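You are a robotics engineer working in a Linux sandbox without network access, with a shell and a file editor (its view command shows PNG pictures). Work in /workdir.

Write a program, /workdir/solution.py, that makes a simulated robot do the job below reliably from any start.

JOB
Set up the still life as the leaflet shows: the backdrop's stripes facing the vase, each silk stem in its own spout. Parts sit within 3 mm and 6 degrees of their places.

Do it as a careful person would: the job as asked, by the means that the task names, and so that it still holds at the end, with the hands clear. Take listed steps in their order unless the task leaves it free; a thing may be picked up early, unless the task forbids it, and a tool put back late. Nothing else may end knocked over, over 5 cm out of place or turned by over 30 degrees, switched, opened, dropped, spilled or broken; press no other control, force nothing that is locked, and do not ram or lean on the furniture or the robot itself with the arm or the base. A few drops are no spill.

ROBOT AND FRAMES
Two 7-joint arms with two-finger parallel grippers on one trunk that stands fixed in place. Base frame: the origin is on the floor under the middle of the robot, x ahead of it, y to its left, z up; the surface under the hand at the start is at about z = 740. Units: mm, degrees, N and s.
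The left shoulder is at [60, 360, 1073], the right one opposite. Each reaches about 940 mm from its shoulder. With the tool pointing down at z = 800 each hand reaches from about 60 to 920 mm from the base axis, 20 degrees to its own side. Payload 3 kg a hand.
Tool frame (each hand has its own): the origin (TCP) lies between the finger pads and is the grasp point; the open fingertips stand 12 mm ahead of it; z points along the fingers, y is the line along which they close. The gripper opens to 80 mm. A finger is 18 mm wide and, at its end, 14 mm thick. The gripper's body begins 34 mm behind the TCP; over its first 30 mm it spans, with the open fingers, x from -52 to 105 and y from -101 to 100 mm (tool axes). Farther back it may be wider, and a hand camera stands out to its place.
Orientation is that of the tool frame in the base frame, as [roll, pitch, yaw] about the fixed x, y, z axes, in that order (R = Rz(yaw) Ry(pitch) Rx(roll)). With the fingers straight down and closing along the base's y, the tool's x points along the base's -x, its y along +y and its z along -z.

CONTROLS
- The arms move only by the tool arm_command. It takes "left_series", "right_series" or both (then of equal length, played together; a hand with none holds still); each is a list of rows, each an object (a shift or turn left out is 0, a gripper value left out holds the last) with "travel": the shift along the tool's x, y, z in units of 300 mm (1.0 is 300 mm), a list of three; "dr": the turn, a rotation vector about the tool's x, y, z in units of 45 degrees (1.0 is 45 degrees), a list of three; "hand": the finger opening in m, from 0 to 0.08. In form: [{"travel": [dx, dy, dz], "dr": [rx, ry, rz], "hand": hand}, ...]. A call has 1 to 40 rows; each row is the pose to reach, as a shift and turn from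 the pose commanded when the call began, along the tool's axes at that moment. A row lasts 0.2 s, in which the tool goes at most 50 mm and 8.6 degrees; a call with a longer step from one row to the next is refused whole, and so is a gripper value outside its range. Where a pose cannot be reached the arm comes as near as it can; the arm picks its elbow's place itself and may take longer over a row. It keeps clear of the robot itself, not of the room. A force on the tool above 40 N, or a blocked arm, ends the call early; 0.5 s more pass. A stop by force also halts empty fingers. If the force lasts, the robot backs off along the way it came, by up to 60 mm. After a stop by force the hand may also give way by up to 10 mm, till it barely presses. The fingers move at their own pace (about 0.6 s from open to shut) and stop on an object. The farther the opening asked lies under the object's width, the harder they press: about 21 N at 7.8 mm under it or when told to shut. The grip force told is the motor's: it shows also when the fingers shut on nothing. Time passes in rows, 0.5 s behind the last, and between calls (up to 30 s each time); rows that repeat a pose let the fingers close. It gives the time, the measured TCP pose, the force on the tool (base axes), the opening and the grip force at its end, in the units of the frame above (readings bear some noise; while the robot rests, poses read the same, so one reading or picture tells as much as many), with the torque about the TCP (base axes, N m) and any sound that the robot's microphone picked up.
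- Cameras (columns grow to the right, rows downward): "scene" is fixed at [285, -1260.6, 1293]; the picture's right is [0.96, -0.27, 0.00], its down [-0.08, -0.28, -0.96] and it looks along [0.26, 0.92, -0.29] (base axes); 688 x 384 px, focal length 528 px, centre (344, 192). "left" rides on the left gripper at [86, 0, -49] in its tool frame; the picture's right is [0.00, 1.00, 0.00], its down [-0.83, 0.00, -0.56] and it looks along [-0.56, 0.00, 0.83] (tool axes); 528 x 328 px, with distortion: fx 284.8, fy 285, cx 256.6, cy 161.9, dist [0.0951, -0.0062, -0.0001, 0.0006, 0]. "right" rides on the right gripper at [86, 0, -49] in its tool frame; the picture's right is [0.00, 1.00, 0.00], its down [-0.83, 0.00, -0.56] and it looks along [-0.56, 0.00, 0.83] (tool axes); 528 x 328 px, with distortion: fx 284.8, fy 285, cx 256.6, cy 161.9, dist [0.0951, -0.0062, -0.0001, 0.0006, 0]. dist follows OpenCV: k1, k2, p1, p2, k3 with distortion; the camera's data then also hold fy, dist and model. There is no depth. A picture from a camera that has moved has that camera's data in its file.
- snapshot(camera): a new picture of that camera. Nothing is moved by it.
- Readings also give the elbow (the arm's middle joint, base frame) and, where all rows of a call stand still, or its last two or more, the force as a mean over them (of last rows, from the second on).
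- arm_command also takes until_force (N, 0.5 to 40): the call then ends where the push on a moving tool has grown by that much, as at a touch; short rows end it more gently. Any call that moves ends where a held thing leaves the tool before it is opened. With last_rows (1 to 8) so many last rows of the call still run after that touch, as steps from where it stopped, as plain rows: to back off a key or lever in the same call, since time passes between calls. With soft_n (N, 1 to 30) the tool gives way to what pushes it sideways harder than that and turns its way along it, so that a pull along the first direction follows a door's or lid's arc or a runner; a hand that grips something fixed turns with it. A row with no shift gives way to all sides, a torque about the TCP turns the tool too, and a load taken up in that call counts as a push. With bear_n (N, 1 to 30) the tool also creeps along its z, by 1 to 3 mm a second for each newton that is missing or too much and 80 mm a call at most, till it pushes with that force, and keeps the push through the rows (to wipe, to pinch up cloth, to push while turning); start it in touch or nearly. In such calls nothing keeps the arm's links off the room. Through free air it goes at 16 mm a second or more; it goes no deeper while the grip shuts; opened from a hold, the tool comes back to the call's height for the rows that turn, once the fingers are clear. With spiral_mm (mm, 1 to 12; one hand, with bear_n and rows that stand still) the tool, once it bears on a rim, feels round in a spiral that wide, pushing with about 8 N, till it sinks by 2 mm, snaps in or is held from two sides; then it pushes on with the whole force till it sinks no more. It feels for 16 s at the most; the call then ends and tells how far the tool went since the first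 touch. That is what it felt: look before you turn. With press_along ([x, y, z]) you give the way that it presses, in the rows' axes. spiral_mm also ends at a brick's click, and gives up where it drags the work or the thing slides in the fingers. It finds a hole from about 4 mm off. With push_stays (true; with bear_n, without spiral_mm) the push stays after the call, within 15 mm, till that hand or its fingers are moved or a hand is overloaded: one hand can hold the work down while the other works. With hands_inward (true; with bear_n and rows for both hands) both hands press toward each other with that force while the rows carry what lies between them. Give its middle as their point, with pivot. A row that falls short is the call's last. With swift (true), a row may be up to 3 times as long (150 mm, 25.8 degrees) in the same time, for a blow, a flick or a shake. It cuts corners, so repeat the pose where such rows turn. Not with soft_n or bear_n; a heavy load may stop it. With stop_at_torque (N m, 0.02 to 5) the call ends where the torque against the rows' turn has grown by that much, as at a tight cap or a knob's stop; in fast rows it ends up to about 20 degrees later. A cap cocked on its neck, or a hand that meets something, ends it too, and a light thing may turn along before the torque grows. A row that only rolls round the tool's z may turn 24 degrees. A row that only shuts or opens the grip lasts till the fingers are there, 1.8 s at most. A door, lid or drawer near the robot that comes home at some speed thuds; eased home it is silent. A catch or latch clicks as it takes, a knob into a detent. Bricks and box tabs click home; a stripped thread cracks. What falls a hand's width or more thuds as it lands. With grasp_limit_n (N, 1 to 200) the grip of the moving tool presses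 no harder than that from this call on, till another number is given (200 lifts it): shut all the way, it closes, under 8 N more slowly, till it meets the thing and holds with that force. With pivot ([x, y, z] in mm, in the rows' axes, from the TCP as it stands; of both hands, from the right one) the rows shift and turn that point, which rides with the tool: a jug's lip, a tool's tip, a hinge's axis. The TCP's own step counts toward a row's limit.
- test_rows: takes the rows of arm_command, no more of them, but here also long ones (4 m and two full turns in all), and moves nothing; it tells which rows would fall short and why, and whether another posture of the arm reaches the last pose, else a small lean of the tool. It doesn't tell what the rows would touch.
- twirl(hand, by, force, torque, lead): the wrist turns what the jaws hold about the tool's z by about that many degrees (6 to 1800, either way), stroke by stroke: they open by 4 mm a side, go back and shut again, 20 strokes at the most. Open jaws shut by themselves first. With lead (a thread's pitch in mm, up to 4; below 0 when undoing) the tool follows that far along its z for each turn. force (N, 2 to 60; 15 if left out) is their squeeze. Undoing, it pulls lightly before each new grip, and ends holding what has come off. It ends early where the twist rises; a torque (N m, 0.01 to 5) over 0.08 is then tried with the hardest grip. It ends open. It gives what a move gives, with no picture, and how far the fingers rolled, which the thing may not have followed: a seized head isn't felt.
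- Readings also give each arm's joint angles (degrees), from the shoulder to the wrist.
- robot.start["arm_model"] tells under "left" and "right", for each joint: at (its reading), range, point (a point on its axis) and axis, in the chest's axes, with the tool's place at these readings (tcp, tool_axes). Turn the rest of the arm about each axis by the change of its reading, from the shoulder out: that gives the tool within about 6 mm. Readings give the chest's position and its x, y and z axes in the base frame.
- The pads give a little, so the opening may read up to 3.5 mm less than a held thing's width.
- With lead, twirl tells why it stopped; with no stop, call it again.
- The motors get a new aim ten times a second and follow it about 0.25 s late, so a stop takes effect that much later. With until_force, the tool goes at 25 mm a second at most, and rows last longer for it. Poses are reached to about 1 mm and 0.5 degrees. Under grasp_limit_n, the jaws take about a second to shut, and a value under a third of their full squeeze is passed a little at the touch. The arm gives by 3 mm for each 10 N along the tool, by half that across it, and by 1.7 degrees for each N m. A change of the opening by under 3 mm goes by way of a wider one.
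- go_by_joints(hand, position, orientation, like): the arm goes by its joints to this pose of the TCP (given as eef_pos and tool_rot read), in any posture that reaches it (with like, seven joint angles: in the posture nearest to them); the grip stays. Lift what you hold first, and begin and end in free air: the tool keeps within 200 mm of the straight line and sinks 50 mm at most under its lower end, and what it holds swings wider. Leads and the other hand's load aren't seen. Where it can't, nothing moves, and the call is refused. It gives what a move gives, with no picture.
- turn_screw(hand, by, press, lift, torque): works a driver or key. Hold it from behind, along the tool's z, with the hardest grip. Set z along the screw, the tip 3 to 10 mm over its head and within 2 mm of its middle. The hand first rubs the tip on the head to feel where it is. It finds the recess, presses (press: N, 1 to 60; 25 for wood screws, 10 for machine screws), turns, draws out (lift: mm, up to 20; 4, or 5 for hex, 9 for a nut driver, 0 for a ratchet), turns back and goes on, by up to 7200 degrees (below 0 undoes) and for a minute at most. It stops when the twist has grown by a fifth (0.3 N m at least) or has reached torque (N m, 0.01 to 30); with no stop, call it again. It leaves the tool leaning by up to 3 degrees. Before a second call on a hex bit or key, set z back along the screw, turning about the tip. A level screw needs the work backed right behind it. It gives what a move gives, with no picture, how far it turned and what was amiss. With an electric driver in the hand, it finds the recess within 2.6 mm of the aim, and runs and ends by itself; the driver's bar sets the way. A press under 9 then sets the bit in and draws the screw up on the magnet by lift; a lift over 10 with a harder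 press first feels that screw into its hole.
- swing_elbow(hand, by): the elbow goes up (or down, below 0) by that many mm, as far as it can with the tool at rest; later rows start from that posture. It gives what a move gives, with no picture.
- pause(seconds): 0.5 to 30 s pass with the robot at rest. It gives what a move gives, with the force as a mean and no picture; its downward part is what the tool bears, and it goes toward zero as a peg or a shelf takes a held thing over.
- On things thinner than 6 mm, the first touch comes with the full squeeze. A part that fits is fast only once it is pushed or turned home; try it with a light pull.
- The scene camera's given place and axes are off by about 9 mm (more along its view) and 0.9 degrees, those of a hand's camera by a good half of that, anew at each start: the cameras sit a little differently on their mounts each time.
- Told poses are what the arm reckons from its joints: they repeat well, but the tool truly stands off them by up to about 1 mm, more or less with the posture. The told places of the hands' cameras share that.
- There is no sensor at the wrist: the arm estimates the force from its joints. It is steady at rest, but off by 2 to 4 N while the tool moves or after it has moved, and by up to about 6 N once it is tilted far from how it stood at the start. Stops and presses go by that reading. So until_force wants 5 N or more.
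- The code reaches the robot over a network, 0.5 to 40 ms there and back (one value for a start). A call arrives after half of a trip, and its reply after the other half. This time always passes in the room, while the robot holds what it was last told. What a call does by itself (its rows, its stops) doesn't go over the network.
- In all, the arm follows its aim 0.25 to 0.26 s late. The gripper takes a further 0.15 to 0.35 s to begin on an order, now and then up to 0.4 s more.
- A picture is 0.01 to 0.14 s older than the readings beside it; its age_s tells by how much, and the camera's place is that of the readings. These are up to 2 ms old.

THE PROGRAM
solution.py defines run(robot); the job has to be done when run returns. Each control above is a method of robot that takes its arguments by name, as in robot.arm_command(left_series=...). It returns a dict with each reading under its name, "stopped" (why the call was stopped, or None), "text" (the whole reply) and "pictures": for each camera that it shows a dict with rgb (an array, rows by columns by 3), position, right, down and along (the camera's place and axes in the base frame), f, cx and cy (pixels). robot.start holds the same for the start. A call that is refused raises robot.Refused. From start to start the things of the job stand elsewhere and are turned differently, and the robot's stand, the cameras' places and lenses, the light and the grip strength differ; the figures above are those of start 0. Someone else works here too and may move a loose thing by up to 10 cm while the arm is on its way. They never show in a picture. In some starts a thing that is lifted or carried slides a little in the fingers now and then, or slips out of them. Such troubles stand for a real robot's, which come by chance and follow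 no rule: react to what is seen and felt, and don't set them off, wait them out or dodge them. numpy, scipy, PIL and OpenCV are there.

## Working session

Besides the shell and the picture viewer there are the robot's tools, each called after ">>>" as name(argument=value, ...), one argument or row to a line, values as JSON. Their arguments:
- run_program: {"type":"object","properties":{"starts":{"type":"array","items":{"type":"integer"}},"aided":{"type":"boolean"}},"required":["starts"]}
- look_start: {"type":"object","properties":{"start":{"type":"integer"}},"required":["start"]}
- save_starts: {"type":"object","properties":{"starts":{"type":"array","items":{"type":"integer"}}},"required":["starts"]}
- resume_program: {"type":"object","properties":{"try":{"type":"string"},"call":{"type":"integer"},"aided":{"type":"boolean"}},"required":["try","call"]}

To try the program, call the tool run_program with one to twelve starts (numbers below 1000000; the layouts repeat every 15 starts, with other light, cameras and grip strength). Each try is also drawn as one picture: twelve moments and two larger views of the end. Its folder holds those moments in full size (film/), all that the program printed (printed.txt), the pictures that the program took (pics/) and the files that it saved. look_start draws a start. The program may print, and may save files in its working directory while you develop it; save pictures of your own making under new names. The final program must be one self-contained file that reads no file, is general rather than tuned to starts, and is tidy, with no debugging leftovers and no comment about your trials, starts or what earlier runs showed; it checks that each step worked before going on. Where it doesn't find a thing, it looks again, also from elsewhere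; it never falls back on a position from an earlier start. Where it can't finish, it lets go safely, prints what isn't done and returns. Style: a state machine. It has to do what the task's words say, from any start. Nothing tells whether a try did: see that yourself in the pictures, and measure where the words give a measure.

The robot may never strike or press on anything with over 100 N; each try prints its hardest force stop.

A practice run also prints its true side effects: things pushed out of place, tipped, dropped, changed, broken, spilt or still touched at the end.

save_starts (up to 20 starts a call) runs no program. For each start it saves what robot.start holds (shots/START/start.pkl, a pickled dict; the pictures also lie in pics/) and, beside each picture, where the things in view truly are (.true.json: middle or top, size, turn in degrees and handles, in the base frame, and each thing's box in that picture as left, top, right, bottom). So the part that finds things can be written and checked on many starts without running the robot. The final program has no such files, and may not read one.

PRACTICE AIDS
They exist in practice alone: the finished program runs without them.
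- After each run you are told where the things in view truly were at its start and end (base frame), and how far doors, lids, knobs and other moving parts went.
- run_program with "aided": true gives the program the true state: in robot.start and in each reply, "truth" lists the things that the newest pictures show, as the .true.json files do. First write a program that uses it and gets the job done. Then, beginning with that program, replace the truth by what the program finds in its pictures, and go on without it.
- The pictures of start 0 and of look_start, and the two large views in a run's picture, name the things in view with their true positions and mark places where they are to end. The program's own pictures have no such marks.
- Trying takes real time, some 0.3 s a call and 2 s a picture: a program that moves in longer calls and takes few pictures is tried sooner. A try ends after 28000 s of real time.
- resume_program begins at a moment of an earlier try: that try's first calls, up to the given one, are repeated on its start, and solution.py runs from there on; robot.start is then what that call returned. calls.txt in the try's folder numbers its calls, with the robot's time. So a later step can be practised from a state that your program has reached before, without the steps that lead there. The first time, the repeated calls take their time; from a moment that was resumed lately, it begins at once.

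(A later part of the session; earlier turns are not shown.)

```bash
cd /workdir/dev; cat src/f_bench.py src/g_plan.py
```

```text
# ---------------------------------------------------------------- the bench and the ways of looking at it

def sight_line(azimuth, elevation):
    return turn(Z, azimuth) @ turn(Y, elevation) @ X


def eye_pose(target, distance, azimuth, elevation, roll=0):
    """The tool pose from which the hand's camera looks at a point."""
    sight = sight_line(azimuth, elevation)
    return pose(target - distance * sight, axes(sight, turn(Z, azimuth) @ Y) @ turn(Z, roll)) @ inv(CAMERA)


class Bench:
    """What is known of the table and the things on it."""

    # Where to look from for an overall view: hand, point in the stage's frame, azimuth, elevation.
    ROUND = [("left", (70, 340, 0), -30, 85), ("left", (-60, 400, 0), -60, 68), ("left", (-70, 290, 0), 10, 55),
             ("left", (-160, 130, 0), -15, 66), ("left", (140, 170, 0), -15, 75), ("right", (150, 20, 0), 25, 72),
             ("right", (60, -260, 0), 30, 70), ("right", (-120, -280, 0), 10, 62), ("right", (-130, -20, 0), 0, 62)]

    def __init__(self, robot):
        self.readings = {k: v for k, v in robot.start.items() if k != "pictures"}
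        self.arms = {name: Arm(robot, name, self.readings) for name in HANDS}
        self.stage = self.leaflet = None
        self.places = {}
        self.leeway = dict.fromkeys(PARTS, 1.0)
        self.searching = True
        self.eyes, self.shunned = [], []
        self.random = np.random.default_rng(1)

    def other(self, arm):
        return self.arms[HANDS[1 - HANDS.index(arm.name)]]

    def nearest_arm(self, point):
        return self.arms["left" if point[1] > 0 else "right"]

    def base_of(self, name):
        """The pose of what a part belongs on: level, at its due height and turned the way of the stage."""
        base = PARTS[name].base
        if base == "stage":
            return self.stage
        T, seat = self.places[base], self.seat_of(base)
        return pose((*T[:2, 3], seat[2, 3]), axes(Z, T[:3, 0] * np.sign(T[:3, 0] @ seat[:3, 0])))

    def seat_of(self, name):
        """Where a part belongs, or None while what is to bear it is not in place."""
        if PARTS[name].base == "stage" or self.is_seated(PARTS[name].base):
            return self.base_of(name) @ PARTS[name].seat
        return None

    def is_seated(self, name):
        return (self.misfit(name) < self.leeway[name] * np.array(PARTS[name].tolerance)).all()

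    def misfit(self, name):
        seat = self.seat_of(name)
        return np.full(2, np.inf) if seat is None or name not in self.places else PARTS[name].misfit(self.places[name], seat)

    def is_sunk(self, name):
        """Whether its lower end sticks in a hole or a slot."""
        T = self.places[name]
        return T[2, 2] > 0.6 and self.space(without=name).distance(apply(T, line(2 * Z, 26 * Z, 4))).min() < -1.5

    def shape_of(self, name):
        """The looks of a part with its lower end hidden, if it is."""
        return PARTS[name].sunk_shape if self.is_sunk(name) else None

    def furniture(self):
        if self.stage is None:
            return [ROBOT_BASE, block(np.eye(4), (300, -2000, 0), (2000, 2000, 1015)),
                    block(np.eye(4), (1000, -2000, 0), (2000, 2000, 2500))]
        leaflet = self.stage @ pose((135, -255, TABLE_LEVEL)) if self.leaflet is None else self.leaflet
        half = 260 if self.leaflet is None else 214
        return [ROBOT_BASE, block(leaflet @ LEAFLET_LEAN, (-3, -half, 0), (200, half, 332)),
                *(block(self.stage, *box) for box in ROOM + ON_TABLE)]

    def space(self, arm=None, without=None):
        """The room, the parts at their places and, for one arm, the other arm."""
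        blocks = self.furniture()
        if self.stage is not None and self.searching:
            blocks.append(block(self.stage, (-300, -500, 0), (400, 500, 145)))
            if "backdrop" not in self.places:
                blocks.append(block(self.stage @ HOLDER, (-15, -230, 0), (15, 230, 252)))
        for name, T in self.places.items():
            if name != without:
                blocks += PARTS[name].blocks(T)
        return Space(blocks, NOTHING if arm is None else self.other(arm).body())

    def look(self, arm):
        blocks = []
        if self.stage is not None:
            blocks = [block(self.stage, *box) for box in ON_TABLE]
            if "backdrop" in self.places:
                blocks.append(block(self.places["backdrop"], (-1.5, -130, 0), (1.5, 130, 250)))
        other = self.other(arm)
        return arm.look(blocks, other.body(hand=hand_balls(other.opening)))

    def clear_of_stems(self, views, name):
        """The views without what the stems cover, but for this one."""
        spheres = [PARTS[other].balls_at(T) for other, T in self.places.items() if other in STEMS and other != name]
        return [view.behind(np.concatenate([NOTHING, *spheres])) for view in views]

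    def go(self, arm, poses, costs, space=None):
        """Goes to the handiest of some tool poses, if there is one that it can get to."""
        space = self.space(arm) if space is None else space
        poses = np.array(poses)
        room = space.hand_room(poses, arm.hand)
        costs = np.array(costs, float) + 0.5 * np.maximum(0, 50 - room)
        guess = costs + [0.02 * d + 0.15 * a for d, a in (gap(arm.T, T) for T in poses)]
        found = []
        for k in np.argsort(guess):
            if not np.isfinite(costs[k]) or len(found) >= 6 and guess[k] > min(found)[0] - 15 or len(found) >= 14:
                break
            way = arm.posture([poses[k]], space, margin=20) if room[k] > 25 else None
            if way:
                found.append((way[1] + costs[k], k, way[0][0]))
        for _, k, q in sorted(found)[:5]:
            route = arm.route(q, space)
            if route:
                with contextlib.suppress(Barred):
                    arm.travel(route, poses[k])
                    return True
        return False

    def park(self, arm):
        side = 1 if arm.name == "left" else -1
        rest = [pose((x, side * y, z), TOOL_DOWN) for x, y, z in ((340, 560, 1170), (380, 620, 1220), (300, 500, 1250))]
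        if min(gap(arm.T, T)[0] for T in rest) > 20 and not self.go(arm, rest, (0, 20, 20)):
            raise Trouble(f"the {arm.name} arm cannot get out of the way")

    def glance(self, arm, target, distance, azimuth, elevation):
        """A picture from about this direction, in a list that is empty if there is no way to take it."""
        self.park(self.other(arm))
        changes = list(itertools.product((0, 60), (0, -20, 20), (0, 10, -15), (0, -35, 35)))
        poses = [eye_pose(target, distance + d, azimuth + a, elevation + e, r) for d, a, e, r in changes]
        return [self.look(arm)] if self.go(arm, poses, np.abs(changes) @ [0.3, 1, 1.5, 0.5]) else []

    def pictures(self, arm, targets, ways, costs, count, along=None, space=None, landmarks=None):
        """Pictures of some points from the best of some ways of looking, from directions that differ well.

        along: the direction of a stem, round which the directions are to differ.
        landmarks: further points that should be in the pictures, clear of the fingers.
        """
        target, other, views = np.mean(targets, axis=0), self.other(arm), []
        poses = np.array([eye_pose(target, *way) for way in ways])
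        eyes, sights = (poses @ CAMERA)[:, :3, 3], (poses @ CAMERA)[:, :3, 2]
        hidden = Space(self.space().blocks, other.body(hand=hand_balls(other.opening))).hidden(eyes, targets)
        costs = np.where(hidden < 0.6, costs + 150 * hidden, np.inf)
        costs += 60 * sum(norm(eyes - eye) < 70 for eye in self.shunned)
        if along is not None:
            costs += 120 * (sights @ along) ** 2
        if landmarks is not None:
            x, y, z = np.moveaxis((landmarks - eyes[:, None]) @ (poses @ CAMERA)[:, :3, :3], -1, 0)
            costs += 60 * np.mean((abs(y) > 0.54 * z) | (y > 0.28 * z) & (abs(x) < 0.4 * z), axis=1)
        while len(views) < count and self.go(arm, poses, costs, space):
            views.append(self.look(arm))
            self.eyes.append(views[-1].eye)
            last = views[-1].T[:3, 2]
            apart = angle(sights, last) if along is None else angle(np.cross(sights, along), np.cross(last, along))
            apart = np.minimum(apart, 180 - apart)
            costs = np.where(apart > 15, costs + 4 * np.maximum(0, 45 - apart), np.inf)
        return views

    def look_round(self, arm, targets, distance, count=2, along=None, facing=None):
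        """Pictures from above and from the sides, with the other arm out of the way. facing: the side to be seen."""
        self.park(self.other(arm))
        ways = np.array(list(itertools.product((0, 70, 140), range(-125, 126, 25), (20, 40, 60, 75, 88), (0, -50, 50))))
        costs = abs(ways - [0, 0, 50, 0]) @ [0.3, 0, 0.4, 0.1]
        if facing is not None:
            costs += 300 * np.maximum(0, 0.6 + np.array([sight_line(a, e) for _, a, e, _ in ways]) @ facing)
        return self.pictures(arm, targets, ways + [distance, 0, 0, 0], costs, count, along)

    def watch(self, arm, targets, distance, elevation, widest, **options):
        """Pictures of the stage from the front and from this arm's side."""
        side = 1 if arm.name == "right" else -1
        ways = np.array(list(itertools.product((0, 45, 100), range(-20, widest + 1, 10), (0, 12, 28), range(-135, 181, 45))))
        costs = abs(ways - [0, 45, 0, 0]) @ [0.35, 0.15, 0.7, 0]
        return self.pictures(arm, targets, (ways + [distance, 0, elevation, 0]) * [1, side, 1, 1], costs, 2, **options)

    def watch_seat(self, arm, name, seat, space=None):
        part, options = PARTS[name], {}
        if name in STEMS:
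            options = {"along": seat[:3, 2], "landmarks": apply(self.base_of(name), lattice((0, -45, 8), (0, 45, 42), 34))}
        return self.watch(arm, apply(seat, part.foot), *part.watching, space=space, **options)

    def inspect(self, name, arm):
        """Measures a part anew from close by; returns the views, or none if it was not there."""
        part, T = PARTS[name], self.places[name]
        if name in STEMS:
            targets = apply(T, line(6 * Z, part.bare * Z, 12))
            targets = targets[Space(self.space(without=name).blocks).distance(targets) > 0.5]
            views = self.look_round(arm, targets, 190, along=T[:3, 2])
        elif name == "backdrop":
            views = self.look_round(arm, apply(T, lattice((-4, -90, 130), (-4, 90, 240), 90)), 280, facing=-T[:3, 0])
        else:
            views = self.look_round(arm, apply(T, oval(20, 42, 1.9 * part.middle[2], 6)), 190)
        views = self.clear_of_stems(views, name)
        T = refit(part, T, views, 3, self.shape_of(name)) if len(views) > 1 else None
        if T is None:
            return []
        self.places[name] = T
        return views

    def find_stage(self):
        for name, y, azimuth in (("right", -50, 15), ("left", 50, -15), ("right", -200, 0), ("left", 250, 0)):
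            for view in self.glance(self.arms[name], np.array([680, y, STAGE_HEIGHT]), 480, azimuth, 62):
                self.stage = find_stage(view)
            if self.stage is not None:
                return
        raise Trouble("the stage is not to be seen")

    def calibrate(self, arm):
        """Finds how the camera sits on this hand, and the stage's place, from views all round the stage."""
        side, views = 1 if arm.name == "right" else -1, []
        for azimuth, elevation in ((0, 56), (65, 48), (90, 86), (-45, 52), (-80, 88)):
            views += self.glance(arm, self.stage[:3, 3], 310, side * azimuth, elevation)
        top = apply(self.stage, lattice((-65, -125, 0), (40, 125, 0), 12))
        white = np.concatenate([colours[seen] for colours, seen in (view.sample(view.raw, top) for view in views)])
        white = np.median(white / white.mean(1, keepdims=True).clip(1), axis=0)
        for view in views:
            view.white, view.channels = white.astype(np.float32), {}
        self.stage, share, mount = fit(STAGE, self.stage, views, (10, 10, 0.15, 0.02, 0.02, 2), (12, 8, 5, 3, 2, 2, 2),
                                       wobble=0.25, mount=(5, 5, 5, 0.6, 0.6, 0.6))
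        if share < 0.45 or len(views) < 3:
            raise Trouble(f"the {arm.name} camera does not make out the stage")
        arm.mount, arm.white = arm.mount @ mount, white
        return views

    def overview(self, scatter):
        """Pictures of the whole table, from places that are scattered by so much."""
        views = []
        for name, point, azimuth, elevation in self.ROUND:
            x, y, a, e = self.random.uniform(-scatter, scatter, 4)
            target = apply(self.stage, np.add(point, (2 * x, 2 * y, 0)))
            views += self.glance(self.arms[name], target, 400, azimuth + a, min(elevation + e / 2, 88))
        return views

    def identify(self, names, views):
        """Enters the places of those of these parts that the views show."""
        if self.leaflet is None:
            self.leaflet = find_leaflet(views, self.stage)
        for name in names:
            if name == "backdrop":
                T = find_backdrop(views, self.stage)
                for view in views * (T is not None):
                    view.cover([block(T, (-1.5, -130, 0), (1.5, 130, 250))])
            elif name not in STEMS:
                T = find_solid(name, views, self.stage, Space(self.furniture()), self.seat_of(name))
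            if name not in STEMS and T is not None:
                self.places[name] = T
        for _ in range(2):
            stems = [name for name in names if name in STEMS and name not in self.places]
            if stems:
                seats = {name: self.seat_of(name) for name in stems}
                self.places.update(find_stems(stems, views, self.stage, self.places, seats))


# ---------------------------------------------------------------- planning a part's way

class Move:
    """A part's way in one hand: the hold, the part's poses at either end and the arm's posture to begin with."""

    def __init__(self, name, arm, grip, hold, lift, to_seat):
        self.name, self.part, self.arm, self.grip, self.hold = name, PARTS[name], arm, grip, hold
        self.lift, self.to_seat = lift, to_seat
        self.start = self.goal = self.posture = self.cost = None
        self.taken_at = self.reckoned = self.lifted_posture = None

    def pick_path(self, start):
        """The tool's poses: looking, ready, at the part, lifted."""
        at = start @ self.hold
        ready = at @ pose(-50 * Z)
        return [shifted(ready, start[:3, :3] @ self.part.peek), ready, at, shifted(at, self.lift)]

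    def place_path(self, goal):
        """The tool's poses: arrival, over the place, at the place, drawn back."""
        at = goal @ self.hold
        if self.to_seat:
            over = goal @ self.part.entry[0] @ self.hold
            return [shifted(over, self.part.hover * goal[:3, 2]), over, at, at @ pose(-50 * Z)]
        return [shifted(at, self.lift), shifted(at, self.lift / 4), at, at @ pose(-50 * Z)]

    @property
    def held(self):
        """Where the part is while it is in the hand."""
        return self.arm.T @ inv(self.hold)


def crowding(space, poses, grip):
    """A cost for each tool pose: how close the hand comes to things there and on its way in; infinite if it hits."""
    space, cost = space.around(poses[:, :3, 3], 260), np.zeros(len(poses))
    checks = [(0, PALM[::9], 4, 0, 0), (0, finger_balls(np.mean(grip.width)), -0.7, 0, 7)]
    for back in (0, 20, 45):
        checks += [(back, finger_balls(grip.opening), -0.7, 4, 7), (back, PALM, 4, 22, 1.5)]
    for back, hand, least, plenty, weight in checks:
        free = np.isfinite(cost)
        room = space.hand_room(poses[free] @ pose(-back * Z), hand)
        cost[free] += np.where(room < least, np.inf, weight * (np.maximum(0, plenty - room) + 4 * np.maximum(0, 1 - room))
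                               / (1 + back / 10))
    return cost


class Planner(Bench):
    """Chooses what to move next, with which hand and which hold."""

    def __init__(self, robot):
        super().__init__(robot)
        self.tried = {name: [] for name in PARTS}
        self.failures = {(name, hand): 0 for name in PARTS for hand in HANDS}

    def lift_of(self, name):
        """Out of a hole or slot along the part, else straight up."""
        return 55 * (self.places[name][:3, 2] if self.is_sunk(name) else Z)

    def goals(self, name, to_seat):
        """The poses that a part may be brought to, and their costs."""
        spots = [(T, 0) for T in [self.seat_of(name)] if T is not None] if to_seat else self.free_spots(name)
        twins = np.array(ROLLS if name in STEMS and not to_seat else PARTS[name].twins)
        return np.reshape([T @ twins for T, _ in spots], (-1, 4, 4)), np.repeat([cost for _, cost in spots], len(twins))

    def free_spots(self, name):
        """Poses in which a part can lie on the board with room round it, each with a cost."""
        part = PARTS[name]
        if part.rest is None:
            return []
        centre = apply(part.rest, part.middle) * [1, 1, 0]
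        poses = spread_out(self.stage, (-170, -330, BOARD_LEVEL), (60, 330, BOARD_LEVEL), 25, range(0, 360, 45))
        poses = poses @ shifted(part.rest, -centre)
        points = part.balls[::3, :3] @ poses[:, :3, :3].transpose(0, 2, 1) + poses[:, None, :3, 3]
        on_board = apply(inv(self.stage), points)[..., :2]
        edge = np.minimum(on_board - BOARD[0][:2], BOARD[1][:2] - on_board).min((1, 2))
        things = [block(self.stage, *box) for box in ON_TABLE[1:]] + [block(self.stage, (30, -170, 0), (200, 170, 250))]
        things += [b for other, T in self.places.items() if other != name for b in PARTS[other].blocks(T)]
        room = Space(things).hand_room(poses, part.balls[::3])
        costs = np.maximum(0, 45 - room) + np.maximum(0, 50 - edge)
        scores = np.where((room > 12) & (edge > 20), 200 - costs + self.random.uniform(0, 3, len(costs)), 0)
        spots = [T for side in (1, -1) for T in peaks(poses, scores * (side * on_board[..., 1].mean(1) > 0), 7, 50)]
        return [(T, costs[np.argmin(abs(poses - T).sum((1, 2)))]) for T in spots]

    @staticmethod
    def reach(arm, paths, costs, space, near, tries=2):
        """The best of some paths that the arm can follow, as (cost, index, first posture)."""
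        found = []
        for k in np.argsort(costs)[:3 * tries]:
            if np.isfinite(costs[k]) and len(found) < tries:
                way = arm.posture(paths(k), space, near, key=2)
                if way:
                    found.append((costs[k] + way[1], k, way[0][0]))
        return min(found, default=None)

    @staticmethod
    def tool_costs(poses, grip, arm, space):
        """For tool poses: near the end of the reach, pointing upward, or among things."""
        wrists, spare = arm.chain.wrists(poses)
        possible = (poses[:, 2, 2] < 0.4) & (spare > 4)
        costs = np.where(possible, 2 * np.maximum(0, 20 - spare) + 60 * np.maximum(0, poses[:, 2, 2] + 0.2), np.inf)
        if possible.any():
            costs[possible] += crowding(space, poses[possible], grip)
            costs[possible] += 3 * np.maximum(0, 72 - space.distance(wrists[possible]))
        return costs

    def placing_costs(self, move, goals, space):
        poses = goals[0] @ move.hold
        return self.tool_costs(poses, move.grip, move.arm, space) + 25 * abs(poses[:, 1, 2]) + goals[1]

    @staticmethod
    def crossing(arm, poses):
        """The cost of coming to a seat from the other arm's side, where that one has to watch."""
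        inward = poses[:, 1, 2] * (1 if arm.name == "left" else -1)
        return np.where(inward > 0.5, np.inf, 250 * np.maximum(0, inward - 0.15))

    def moves_with(self, arm, grip, name, to_seat, goals, space):
        """A few good ways to take a part to one of the goals with this arm and grip."""
        starts, lift = self.places[name] @ np.array(PARTS[name].twins), self.lift_of(name)
        poses = (starts[None] @ grip.holds[:, None]).reshape(-1, 4, 4)
        costs = np.repeat(grip.costs, len(starts)) + self.tool_costs(poses, grip, arm, space)
        costs += 25 * (poses[:, 2, 2] + 1) * (len(starts) > 2)
        for tool in self.tried[name]:
            costs += 40 * (norm(poses[:, :3, 3] - tool[:3, 3]) < 6) * (norm(poses[:, :3, 2] - tool[:3, 2]) < 0.2)
        costs, options, moves = costs.reshape(len(grip.holds), -1), [], []
        for k in np.argsort(costs.min(1)):
            if not np.isfinite(costs[k].min()) or len(options) >= 50:
                break
            move = Move(name, arm, grip, grip.holds[k], lift, to_seat)
            ends = self.placing_costs(move, goals, space)
            if to_seat:
                ends += self.crossing(arm, goals[0] @ move.hold) + 60 * self.failures[name, arm.name]
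            if np.isfinite(ends.min()):
                options.append((costs[k].min() + ends.min(), k, move, ends))
        for _, k, move, ends in sorted(options):
            pick = self.reach(arm, lambda j: move.pick_path(starts[j]), costs[k], space, arm.home)
            place = pick and self.reach(arm, lambda j: move.place_path(goals[0][j]), ends, space, pick[2])
            if place:
                move.start, move.posture, move.goal = starts[pick[1]], pick[2], goals[0][place[1]]
                move.cost = pick[0] + place[0]
                moves.append(move)
            if len(moves) >= 5:
                break
        return moves

    def plan(self, name, to_seat, arms=None):
        """The best way to take a part to its seat or to a free spot, or None."""
        goals, space, moves = self.goals(name, to_seat), self.space(without=name), []
        for grip in PARTS[name].grips[:1 if to_seat else None]:
            if len(goals[0]) and not any(move.cost < 130 for move in moves):
                for arm in arms or self.arms.values():
                    moves += self.moves_with(arm, grip, name, to_seat, goals, space)
        return min(moves, key=lambda move: move.cost, default=None)

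    @contextlib.contextmanager
    def supposing(self, places):
        kept, self.places = self.places, places
        try:
            yield
        finally:
            self.places = kept

    def aim_at_goal(self, move):
        """Chooses the goal for a part that is in the hand, and the posture there; tells whether there is one."""
        goals, space = self.goals(move.name, move.to_seat), self.space()
        if not len(goals[0]):
            return False
        costs = self.placing_costs(move, goals, space)
        if move.to_seat:
            costs += np.minimum(self.crossing(move.arm, goals[0] @ move.hold), 200)
        place = self.reach(move.arm, lambda j: move.place_path(goals[0][j]), costs, space, move.arm.q, 6)
        if place:
            move.goal, move.posture = goals[0][place[1]], place[2]
        return bool(place)

    def in_the_way(self, name):
        """The loose parts that have to be put aside before this one is moved."""
        part, T, seat = PARTS[name], self.places[name], self.seat_of(name)
        rise = unit(self.lift_of(name))
        swept = Space([b for by in range(9, 70, 3) for b in part.blocks(shifted(T, by * rise))])
        landing = Space([b for by in range(0, 70, 10) for b in part.blocks(seat @ pose(by * Z))])
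        for other in PARTS:
            if other == name or other not in self.places or self.is_seated(other):
                continue
            spheres = PARTS[other].balls_at(self.places[other])
            near = [(space.distance(spheres[:, :3]) - spheres[:, 3]).min() for space in (swept, landing)]
            x, y, _ = apply(inv(self.stage), spheres[:, :3]).T
            if near[0] < (8 if name == "backdrop" else -0.5) or near[1] < 12:
                yield other
            elif name == "backdrop" and near[1] < 200 and x.max() > 40:
                if x.mean() > 58 and abs(y.mean()) < 190 or self.effort(other, seat) > self.effort(other, T) + 60:
                    yield other

    def effort(self, name, backdrop):
        """How hard it would be to put a part aside with the backdrop at this pose."""
        with self.supposing({**self.places, "backdrop": backdrop}):
            move = self.plan(name, False)
        return move.cost if move else np.inf

    def hindering(self, name):
        """The loose parts that the arm would meet if it took this one as though it lay alone, the nearest first."""
        fixed = {other: T for other, T in self.places.items() if other == name or self.is_seated(other)}
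        with self.supposing(fixed):
            move = self.plan(name, True) or self.plan(name, False)
        if not move:
            return []
        hand = hand_balls(move.grip.opening, move.part.balls_at(inv(move.hold)))
        body = np.concatenate([move.arm.body(q, hand) for q in move.arm.trace(move.posture, move.pick_path(move.start))])
        room = {other: (Space(PARTS[other].blocks(T)).distance(body[:, :3]) - body[:, 3]).min()
                for other, T in self.places.items() if other not in fixed}
        return sorted((other for other in room if room[other] < 30), key=room.get)

    def next_move(self, name):
        """First what lies in the way; then the part itself, by way of a free spot if no hold suits both ends."""
        def options():
            yield from (self.plan(other, False) for other in self.in_the_way(name))
            yield self.plan(name, True) or self.plan(name, False)
            yield from (self.plan(other, False) for other in self.hindering(name))

        return next(filter(None, options()), None)
```

```bash
cd /workdir/dev; cat src/b_arm.py
```

```text
# ---------------------------------------------------------------- the arms

def angle_about(axis, a, b):
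    a = a - (a @ axis)[..., None] * axis
    b = b - (b @ axis)[..., None] * axis
    return np.degrees(np.arctan2(np.cross(a, b) @ axis, (a * b).sum(-1)))


def two_turns(w1, w2, a, b):
    """Both pairs of angles with turn(w1, t1) turn(w2, t2) a = b, for axes square to each other."""
    a = a + 0 * b
    u, v = b @ w1, a @ w2
    rest = (b * b).sum(-1) - u * u - v * v
    side = np.sqrt(np.where(rest >= 0, rest, np.nan))
    for sign in (1, -1):
        mid = u[..., None] * w1 + v[..., None] * w2 + sign * side[..., None] * np.cross(w1, w2)
        yield angle_about(w1, mid, b), angle_about(w2, a, mid)


class Chain:
    """The joints of one arm, kept as they stand when all read zero."""

    # Balls round the links: link, place from the shoulder (y to the inner side), radius.
    BALLS = np.array([
        (0, 0, 0, -290, 105), (0, 0, 0, -190, 75), (0, 0, 0, -100, 70), (0, 0, 55, 0, 72), (0, 0, -55, 0, 72),
        (1, 0, 0, 90, 70), (1, 0, 0, 160, 64), (2, 10, 0, 230, 66), (2, 82, 52, 316, 64), (2, 82, -52, 316, 64),
        (3, 30, 0, 380, 68), (3, 0, 0, 440, 62), (4, 0, 15, 500, 60), (4, 0, 55, 560, 50), (4, 0, 75, 620, 45),
        (4, 0, 68, 700, 58), (5, 0, 0, 700, 58), (5, -45, 0, 700, 56), (5, -88, 0, 680, 52), (5, -88, 0, 725, 50)])

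    def __init__(self, model, chest):
        self.limits = np.array(model["range"])
        self.axis = unit(np.array(model["axis"]) @ chest[:3, :3].T)
        self.point = apply(chest, model["point"])
        tool = chest @ pose(model["tcp"], axes(model["tool_axes"][2], np.array(model["tool_axes"][0])))
        R, t = self.links(-np.array(model["at"]))
        self.axis = np.einsum("kij,kj->ki", R, self.axis)
        self.point = np.einsum("kij,kj->ki", R, self.point) + t
        self.tool = pose(t[6], R[6]) @ tool
        self.ball_link = self.BALLS[:, 0].astype(int)
        self.ball_place = self.point[0] + self.BALLS[:, 1:4] * [1, -np.sign(self.point[0, 1]), 1]

    def links(self, q):
        q = np.asarray(q, float)
        R, t, Rs, ts = np.eye(3), np.zeros(3), [], []
        for k in range(7):
            S = turn(self.axis[k], q[..., k])
            t = t + (R @ (self.point[k] - S @ self.point[k])[..., None])[..., 0]
            R = R @ S
            Rs.append(R), ts.append(t)
        return np.stack(Rs, -3), np.stack(ts, -2)

    def place(self, q):
        """The tool's place and axes and the middles of the balls, for rows of joint angles."""
        R, t = self.links(q)
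        balls = np.einsum("nkij,kj->nki", R[:, self.ball_link], self.ball_place) + t[:, self.ball_link]
        return R[:, 6] @ self.tool[:3, 3] + t[:, 6], R[:, 6] @ self.tool[:3, :3], balls

    def tool_at(self, q):
        p, R, _ = self.place(np.array([q]))
        return pose(p[0], R[0])

    def slack(self, q):
        """Degrees left to the nearest joint stop or to the stretched arm."""
        ends = np.minimum(q - self.limits[:, 0], self.limits[:, 1] - q).min(-1)
        return np.minimum(ends, q[..., 3] - 33)

    def wrists(self, poses):
        """For each tool pose, the wrist's place nearest to the shoulder, and how much farther the arm could stretch."""
        c, way = self.point, poses[:, :3, 2]
        flange = poses[:, :3, 3] - (self.tool[2, 3] - c[4, 2]) * way
        wrist = flange + norm(c[6, :2] - c[4, :2]) * unit(np.cross(np.cross(way, c[0] - flange), way))
        return wrist, norm(c[3] - c[0]) + norm(c[4] - c[3]) - norm(wrist - c[0])

    def postures(self, T):
        """All joint angles that put the tool at T, for a range of angles of the last joint."""
        w, c = self.axis, self.point
        q7 = np.arange(*self.limits[6], 3.0)
        whole = T @ inv(self.tool)
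        R6 = whole[:3, :3] @ turn(w[6], -q7)
        wrist = apply(whole, c[6]) + R6 @ (c[4] - c[6])
        a, b = c[4] - c[3], c[0] - c[3]
        cos = (a @ a + b @ b - norm(wrist - c[0]) ** 2) / (2 * norm(a) * norm(b))
        q4 = (angle_about(w[3], a, b) - np.degrees(np.arccos(np.where(abs(cos) < 1, cos, np.nan)))) % 360
        R4 = turn(w[3], q4)
        from_wrist = np.einsum("kji,kj->ki", R6, c[0] - wrist)
        from_forearm = np.einsum("kji,j->ki", R4, b) - a
        found = []
        for q5, q6 in two_turns(w[4], w[5], from_wrist, from_forearm):
            R3 = R6 @ turn(w[5], -q6) @ turn(w[4], -q5) @ R4.transpose(0, 2, 1)
            for q1, q2 in two_turns(w[0], w[1], w[2], R3 @ w[2]):
                rest = turn(w[1], -q2) @ turn(w[0], -q1) @ R3
                found.append(np.c_[q1, q2, angle_about(w[2], w[1], rest @ w[1]), q4, q5, q6, q7])
        q = np.concatenate(found)
        q = q[np.isfinite(q).all(1)]
        return q[self.slack(q) > 4]

    def follow(self, q, T):
        """The posture at T that the arm slides into from q, or None."""
        p, R, _ = self.place(np.array([q]))
        for _ in range(8):
            Rs, ts = self.links(q)
            axis = np.einsum("kij,kj->ki", Rs, self.axis)
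            arm = p[0] - np.einsum("kij,kj->ki", Rs, self.point) - ts
            J = np.r_[np.radians(np.cross(axis, arm)).T, 5 * axis.T]
            error = np.r_[T[:3, 3] - p[0], 5 * rotvec(T[:3, :3] @ R[0].T)]
            if norm(error) < 0.5:
                return q if self.slack(q) > 3 else None
            q = q + np.clip(J.T @ np.linalg.solve(J @ J.T + 0.02 * np.eye(6), error), -12, 12)
            p, R, _ = self.place(np.array([q]))
        return None


def balls(points, radius):
    points = np.reshape(points, (-1, 3))
    return np.c_[points, np.full(len(points), float(radius))]


NOTHING = np.zeros((0, 4))
PALM = np.concatenate([
    balls(lattice((0, -81, -100), (0, 81, -54), 23), 21), balls(lattice((-12, -78, -40), (12, 78, -40), 24), 6),
    balls(lattice((-40, -6, -74), (-40, 6, -54), 20), 14), balls(line((35, 0, -92), (75, 0, -74), 15), 9),
    balls((93, 0, -66), 22), balls([(0, 0, -122), (0, 0, -155)], 46), balls([(0, 68, -135), (0, -68, -135)], 26)])
FINGER = np.concatenate([balls(lattice((-5.3, 4, -4), (5.3, 10, 8), 6), 4),
                         balls([(0, 10, -11), (0, 14, -19), (0, 16, -28)], 10)])
TOOL_DOWN = axes(-Z, -X)
FULL_FORCE = 200
CAMERA = pose((86, 0, -49), axes((-0.5625, 0, 0.8268), Y))


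def finger_balls(opening):
    finger = FINGER + [0, opening / 2, 0, 0]
    return np.r_[finger, finger * [1, -1, 1, 1]]


def hand_balls(opening, load=NOTHING):
    return np.concatenate([PALM, finger_balls(opening), load])


def block(T, low, high, rounding=0.0):
    """An obstacle: a box in the frame T, grown all round by rounding."""
    low, high = np.array(low, float), np.array(high, float)
    return T @ pose((low + high) / 2), (high - low) / 2, rounding


class Space:
    """What an arm has to keep clear of: blocks, and balls for the other arm."""

    def __init__(self, blocks, others=NOTHING):
        self.blocks, self.others = list(blocks), others
        self.axes = np.concatenate([b[0][:3, :3] for b in blocks], axis=1).astype(np.float32)
        self.offsets = np.concatenate([b[0][:3, 3] @ b[0][:3, :3] for b in blocks]).astype(np.float32)
        self.halves = np.concatenate([b[1] for b in blocks]).astype(np.float32)
        self.rounding = np.array([b[2] for b in blocks], np.float32)

    def distance(self, points, spare=0.0):
        """From each point to the nearest thing; the other arm counts as spare mm nearer."""
        flat = points.reshape(-1, 3).astype(np.float32)
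        d = np.abs(flat @ self.axes - self.offsets) - self.halves
        x, y, z = d[:, 0::3], d[:, 1::3], d[:, 2::3]
        outside = np.sqrt(np.maximum(x, 0) ** 2 + np.maximum(y, 0) ** 2 + np.maximum(z, 0) ** 2)
        d = (outside + np.minimum(np.maximum(np.maximum(x, y), z), 0) - self.rounding).min(1)
        if len(self.others):
            d = np.minimum(d, (cdist(flat, self.others[:, :3]) - self.others[:, 3]).min(1) - spare)
        return d.reshape(points.shape[:-1])

    def around(self, points, reach):
        """The same without the blocks that are far from all these points."""
        low, high = points.min(0), points.max(0)
        near = [b for b in self.blocks
                if norm(np.maximum(abs(apply(inv(b[0]), (low + high) / 2)) - b[1], 0)) < reach + norm(high - low) / 2 + b[2]]
        return Space(near or self.blocks, self.others)

    def hand_room(self, poses, hand):
        poses, rooms = np.reshape(poses, (-1, 4, 4)), []
        for some in np.array_split(poses, len(poses) * len(hand) // 8000 + 1):
            points = hand[:, :3] @ some[:, :3, :3].transpose(0, 2, 1) + some[:, None, :3, 3]
            rooms.append((self.distance(points, 15) - hand[:, 3]).min(1))
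        return np.concatenate(rooms)

    def hidden(self, eyes, targets, short=25):
        """For each eye, the share of the targets with something in between."""
        eyes, which = np.unique(np.round(eyes), axis=0, return_inverse=True)
        shares = []
        for eye in eyes:
            ends = targets + unit(eye - targets) * short
            points = ends + np.linspace(0, 1, 40)[:, None, None] ** 1.5 * (eye - ends)
            shares.append(np.mean(self.distance(points).min(0) < 2.5))
        return np.array(shares)[which.ravel()]


class Arm:
    """One arm with its hand and camera: its readings, its planning and its moves."""

    WEIGHTS = np.array([1.5, 1.5, 1.2, 1.2, 0.7, 0.7, 0.4])

    def __init__(self, robot, name, readings):
        self.robot, self.name, self.readings = robot, name, readings
        chest = pose(readings["chest position"], np.array(readings["chest axes"]).T)
        self.chain = Chain(robot.start["arm_model"][name], chest)
        self.mount, self.white = np.eye(4), np.ones(3)
        self.load, self.force = NOTHING, FULL_FORCE
        self.settled, self.aim, self.home = True, self.T, self.q
        self.random = np.random.default_rng(0)

    @property
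    def T(self):
        R = Rotation.from_euler("xyz", self.readings[self.name + "_tool_rot"], degrees=True).as_matrix()
        return pose(self.readings[self.name + "_eef_pos"], R)

    @property
    def q(self):
        return np.array(self.readings[self.name + "_joint angles"])

    @property
    def opening(self):
        return self.readings[self.name + "_opening"]

    @property
    def hand(self):
        return hand_balls(self.opening, self.load)

    def body(self, q=None, hand=None):
        """Balls round the whole arm."""
        hand = self.hand if hand is None else hand
        p, R, links = self.chain.place(np.array([self.q if q is None else q]))
        return np.r_[np.c_[links[0], Chain.BALLS[:, 4]], np.c_[hand[:, :3] @ R[0].T + p[0], hand[:, 3]]]

    def link_room(self, q, space):
        """How far the links keep from the room, and the hand with its load from its own arm."""
        p, R, links = self.chain.place(q)
        radii = Chain.BALLS[:, 4]
        room = (space.distance(links[:, 5:], 15) - radii[5:]).min(1)
        tips = np.r_[[(0, 85, -75), (0, -85, -75), (93, 0, -66), (0, 0, 0)], self.load[::len(self.load) // 12 + 1, :3]]
        tips = tips @ R.transpose(0, 2, 1) + p[:, None]
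        own = norm(tips[:, :, None] - links[:, None, :16]) - radii[:16] - 35
        wrist = norm(links[:, 15:, None] - links[:, None, :6]) - radii[:6] - 70
        return np.minimum(room, np.minimum(own.min((1, 2)), wrist.min((1, 2))))

    def room(self, q, space, hand):
        p, R, _ = self.chain.place(q)
        points = hand[:, :3] @ R.transpose(0, 2, 1) + p[:, None]
        return np.minimum(self.link_room(q, space), (space.distance(points, 15) - hand[:, 3]).min(1))

    def posture(self, poses, space, near=None, margin=6, key=0):
        """The best postures for going through these poses in straight lines, and their cost. key: the tightest pose."""
        q = self.chain.postures(poses[key])
        if not len(q):
            return None
        near = self.q if near is None else near
        room = self.link_room(q, space)
        wrist_line = np.maximum(0, 14 - abs(q[:, 5])) * np.maximum(0, 1 - abs(abs(q[:, 4]) - 90) / 40)
        cost = (0.25 * norm((q - near) * self.WEIGHTS) + 2.5 * np.maximum(0, 25 - self.chain.slack(q))
                + np.maximum(0, 50 - room) + 4 * np.maximum(0, 16 - room) + 0.15 * abs(q[:, 2]) + 0.1 * abs(q[:, 0])
                + 2 * wrist_line)
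        tried = []
        for k in np.argsort(cost):
            if room[k] < margin or any(norm(q[k] - other) < 25 for other in tried):
                continue
            tried.append(q[k])
            before, after = self.trace(q[k], poses[key::-1]), self.trace(q[k], poses[key:])
            if before is not None and after is not None:
                path = np.r_[before[:0:-1], after]
                if self.link_room(path, space).min() > min(room[k], max(margin, 12)) - 3:
                    return path, cost[k] + 2 * max(0, 15 - self.chain.slack(path).min())
            if len(tried) > 3:
                break
        return None

    def trace(self, q, poses):
        path = [q]
        for A, B in zip(poses, poses[1:]):
            distance, turned = gap(A, B)
            for s in np.linspace(0, 1, int(max(distance / 40, turned / 12)) + 2)[1:]:
                q = self.chain.follow(path[-1], between(A, B, s))
                if q is None or abs(q - path[-1]).max() > 28:
                    return None
                path.append(q)

    def route(self, goal, space, bounds=None):
        """Postures to go through by the joints, as far from everything as can be found.

        bounds: two corners of a box in which the load is to stay, if it can.
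        """
        hand, start = self.hand, self.q
        ends = np.array([start, goal])
        tight = self.room(ends, space, hand)

        def load_at(q):
            p, R, _ = self.chain.place(q)
            return R @ self.load[:, :3].mean(0) + p

        def free(a, b, margin):
            q = np.linspace(a, b, int(norm((b - a) * self.WEIGHTS) / 2.5) + 2)
            if bounded and not (abs(load_at(q) - (box.max(0) + box.min(0)) / 2) < np.ptp(box, axis=0) / 2 + 15).all():
                return False
            away = norm((q[:, None] - ends) * self.WEIGHTS)
            need = np.minimum(margin, (tight - 3 + 0.8 * away).min(1))
            return all((self.room(q[k::4], space, hand) > need[k::4]).all() for k in range(min(4, len(q))))

        attempts = [(35, 120, False), (22, 400, False), (12, 700, False)]
        if bounds is not None:
            box, attempts = np.r_[bounds, load_at(ends)], [(35, 120, True), (22, 400, True)] + attempts[1:]
        for margin, tries, bounded in attempts:
            path = ends if free(start, goal, margin) else self.grow(ends, lambda a, b: free(a, b, margin), tries)
            if path is not None:
                short = [0]
                while short[-1] < len(path) - 1:
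                    later = range(len(path) - 1, short[-1], -1)
                    short.append(next(k for k in later if k == short[-1] + 1 or free(path[short[-1]], path[k], margin)))
                return [path[k] for k in short[1:]]
        return None

    def grow(self, ends, free, tries):
        """Grows a tree of free joint moves from either end till the two meet."""
        trees = [[(end, None)] for end in ends]
        for tree in trees:
            T = self.chain.tool_at(tree[0][0])
            for by in (70 * Z, 140 * Z - 30 * X, 240 * Z - 70 * X, -80 * T[:3, 2], 60 * Z - 140 * T[:3, 2]):
                path = self.trace(tree[0][0], [T, shifted(T, by)])
                if path is not None and free(path[0], path[-1]):
                    tree.append((path[-1], 0))
        pairs = sorted(itertools.product(*(range(len(tree)) for tree in trees)), key=sum)[1:]
        low, high = self.chain.limits.T + [[8], [-8]]
        for k in range(tries):
            if pairs:
                meeting = pairs.pop(0)
            else:
                one, other = trees[k % 2], trees[1 - k % 2]
                aim = ends[0] + self.random.random() * (ends[1] - ends[0]) + self.random.normal(0, 15 + k / 12, 7)
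                aim = np.clip(aim, np.maximum(low, [-999, -999, -999, 42, -999, -999, -999]), high)
                parent = np.argmin([norm((q - aim) * self.WEIGHTS) for q, _ in one])
                step = aim - one[parent][0]
                q = one[parent][0] + step * min(1, 45 / norm(step * self.WEIGHTS))
                if not free(one[parent][0], q):
                    continue
                one.append((q, parent))
                meeting = (len(one) - 1, np.argmin([norm((x - q) * self.WEIGHTS) for x, _ in other]))[::1 - 2 * (k % 2)]
            if free(trees[0][meeting[0]][0], trees[1][meeting[1]][0]):
                halves = [[], []]
                for half, tree, node in zip(halves, trees, meeting):
                    while node is not None:
                        half.append(tree[node][0])
                        node = tree[node][1]
                return halves[0][::-1] + halves[1]
        return None

    def note(self, reply):
        self.readings.update({k: v for k, v in reply.items() if k != "pictures"})
        return reply.get("stopped")

    def travel(self, route, T):
        """Goes through free air along a route that ends at the pose T.

        A load goes in short swings, since on long ones the robot may choose a way of its own.
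        """
        stops = []
        for a, b in zip([self.q] + route, route):
            count = int(abs(b - a).max() // 45) + 1 if len(self.load) else 1
            stops += list(np.linspace(a, b, count + 1)[1:])
        for q in stops[:-1]:
            self.swing(q, self.chain.tool_at(q))
        self.swing(route[-1], T)

    def swing(self, q, T, splits=3):
        start = self.q
        if abs(q - start).max() < 0.3:
            return
        try:
            orientation = Rotation.from_matrix(T[:3, :3]).as_euler("xyz", degrees=True)
            stopped = self.note(self.robot.go_by_joints(
                hand=self.name, position=T[:3, 3].tolist(), orientation=orientation.tolist(), like=q.tolist()))
        except self.robot.Refused as why:
            if not splits:
                raise Barred(f"the {self.name} arm refuses a move: {why}")
            middle = (start + q) / 2
            self.swing(middle, self.chain.tool_at(middle), splits - 1)
            return self.swing(q, T, splits - 1)
        self.settled, self.aim = False, self.T if stopped else T
        if stopped or gap(self.T, T)[0] > 10:
            raise Trouble(f"the {self.name} arm was stopped on its way: {stopped}")

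    def slide(self, *poses, speed=100, opening=None, hold=0, **options):
        """Moves the tool through poses in straight lines; returns why it was stopped, if it was."""
        path = []
        for A, B in zip((self.aim,) + poses, poses):
            distance, turned = gap(A, B)
            count = int(np.ceil(max(distance / (0.2 * speed), turned / min(7.5, 0.06 * speed), 1)))
            path += [between(A, B, (k + 1) / count) for k in range(count)]
        while len(path) + hold > 40:
            path = path[::-2][::-1]
        rows = [{"travel": (T[:3, 3] / 300).tolist(), "dr": (rotvec(T) / 45).tolist()}
                for T in inv(self.aim) @ np.array(path + path[-1:] * hold)]
        if opening is not None:
            rows[0]["hand"] = float(np.clip(opening, 0, 80)) / 1000
        stopped = self.note(self.robot.arm_command(**{self.name + "_series": rows}, **options))
        if stopped and "on the row's line" in stopped:
            passed = [between(A, B, s) for A, B in zip([self.aim] + path, path) for s in np.linspace(0, 1, 9)]
            self.aim = min(passed, key=lambda T: norm(T[:3, 3] - self.T[:3, 3]))
        else:
            self.aim = self.T if stopped else poses[-1]
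        self.settled = hold >= 3 and not stopped
        return stopped

    def aiming_at(self, T):
        """The pose to ask for so that the tool, which hangs a little askew, comes to T."""
        return pose(T[:3, 3], (self.aim @ inv(self.T) @ T)[:3, :3])

    def grip(self, opening, force=None):
        """Sets the fingers and, if it is given, their greatest force from now on; returns what they read."""
        options = {} if force in (None, self.force) else {"grasp_limit_n": force}
        self.force = force or self.force
        self.slide(self.aim, opening=opening, hold=4 if self.force == FULL_FORCE else 9, **options)
        return self.opening

    def settle(self):
        if not self.settled:
            self.note(self.robot.pause(seconds=0.5))
            self.settled = True

    def look(self, blocks, spheres):
        """A picture from the hand at rest, without what these things and its own fingers cover."""
        self.settle()
        view = View(self.robot.snapshot(camera=self.name)["pictures"][self.name], self.mount, self.white)
        view.cover(blocks)
        for side in (1, -1):
            for low, high in (((-10, -1, -7), (10, 16, 13)), ((-11, 4, -40), (11, 28, -5))):
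                view.open_to[view.hull(apply(self.T, (corners(low, high) + Y * self.opening / 2) * [1, side, 1]), 4)] = 0
        return view.behind(spheres)
```

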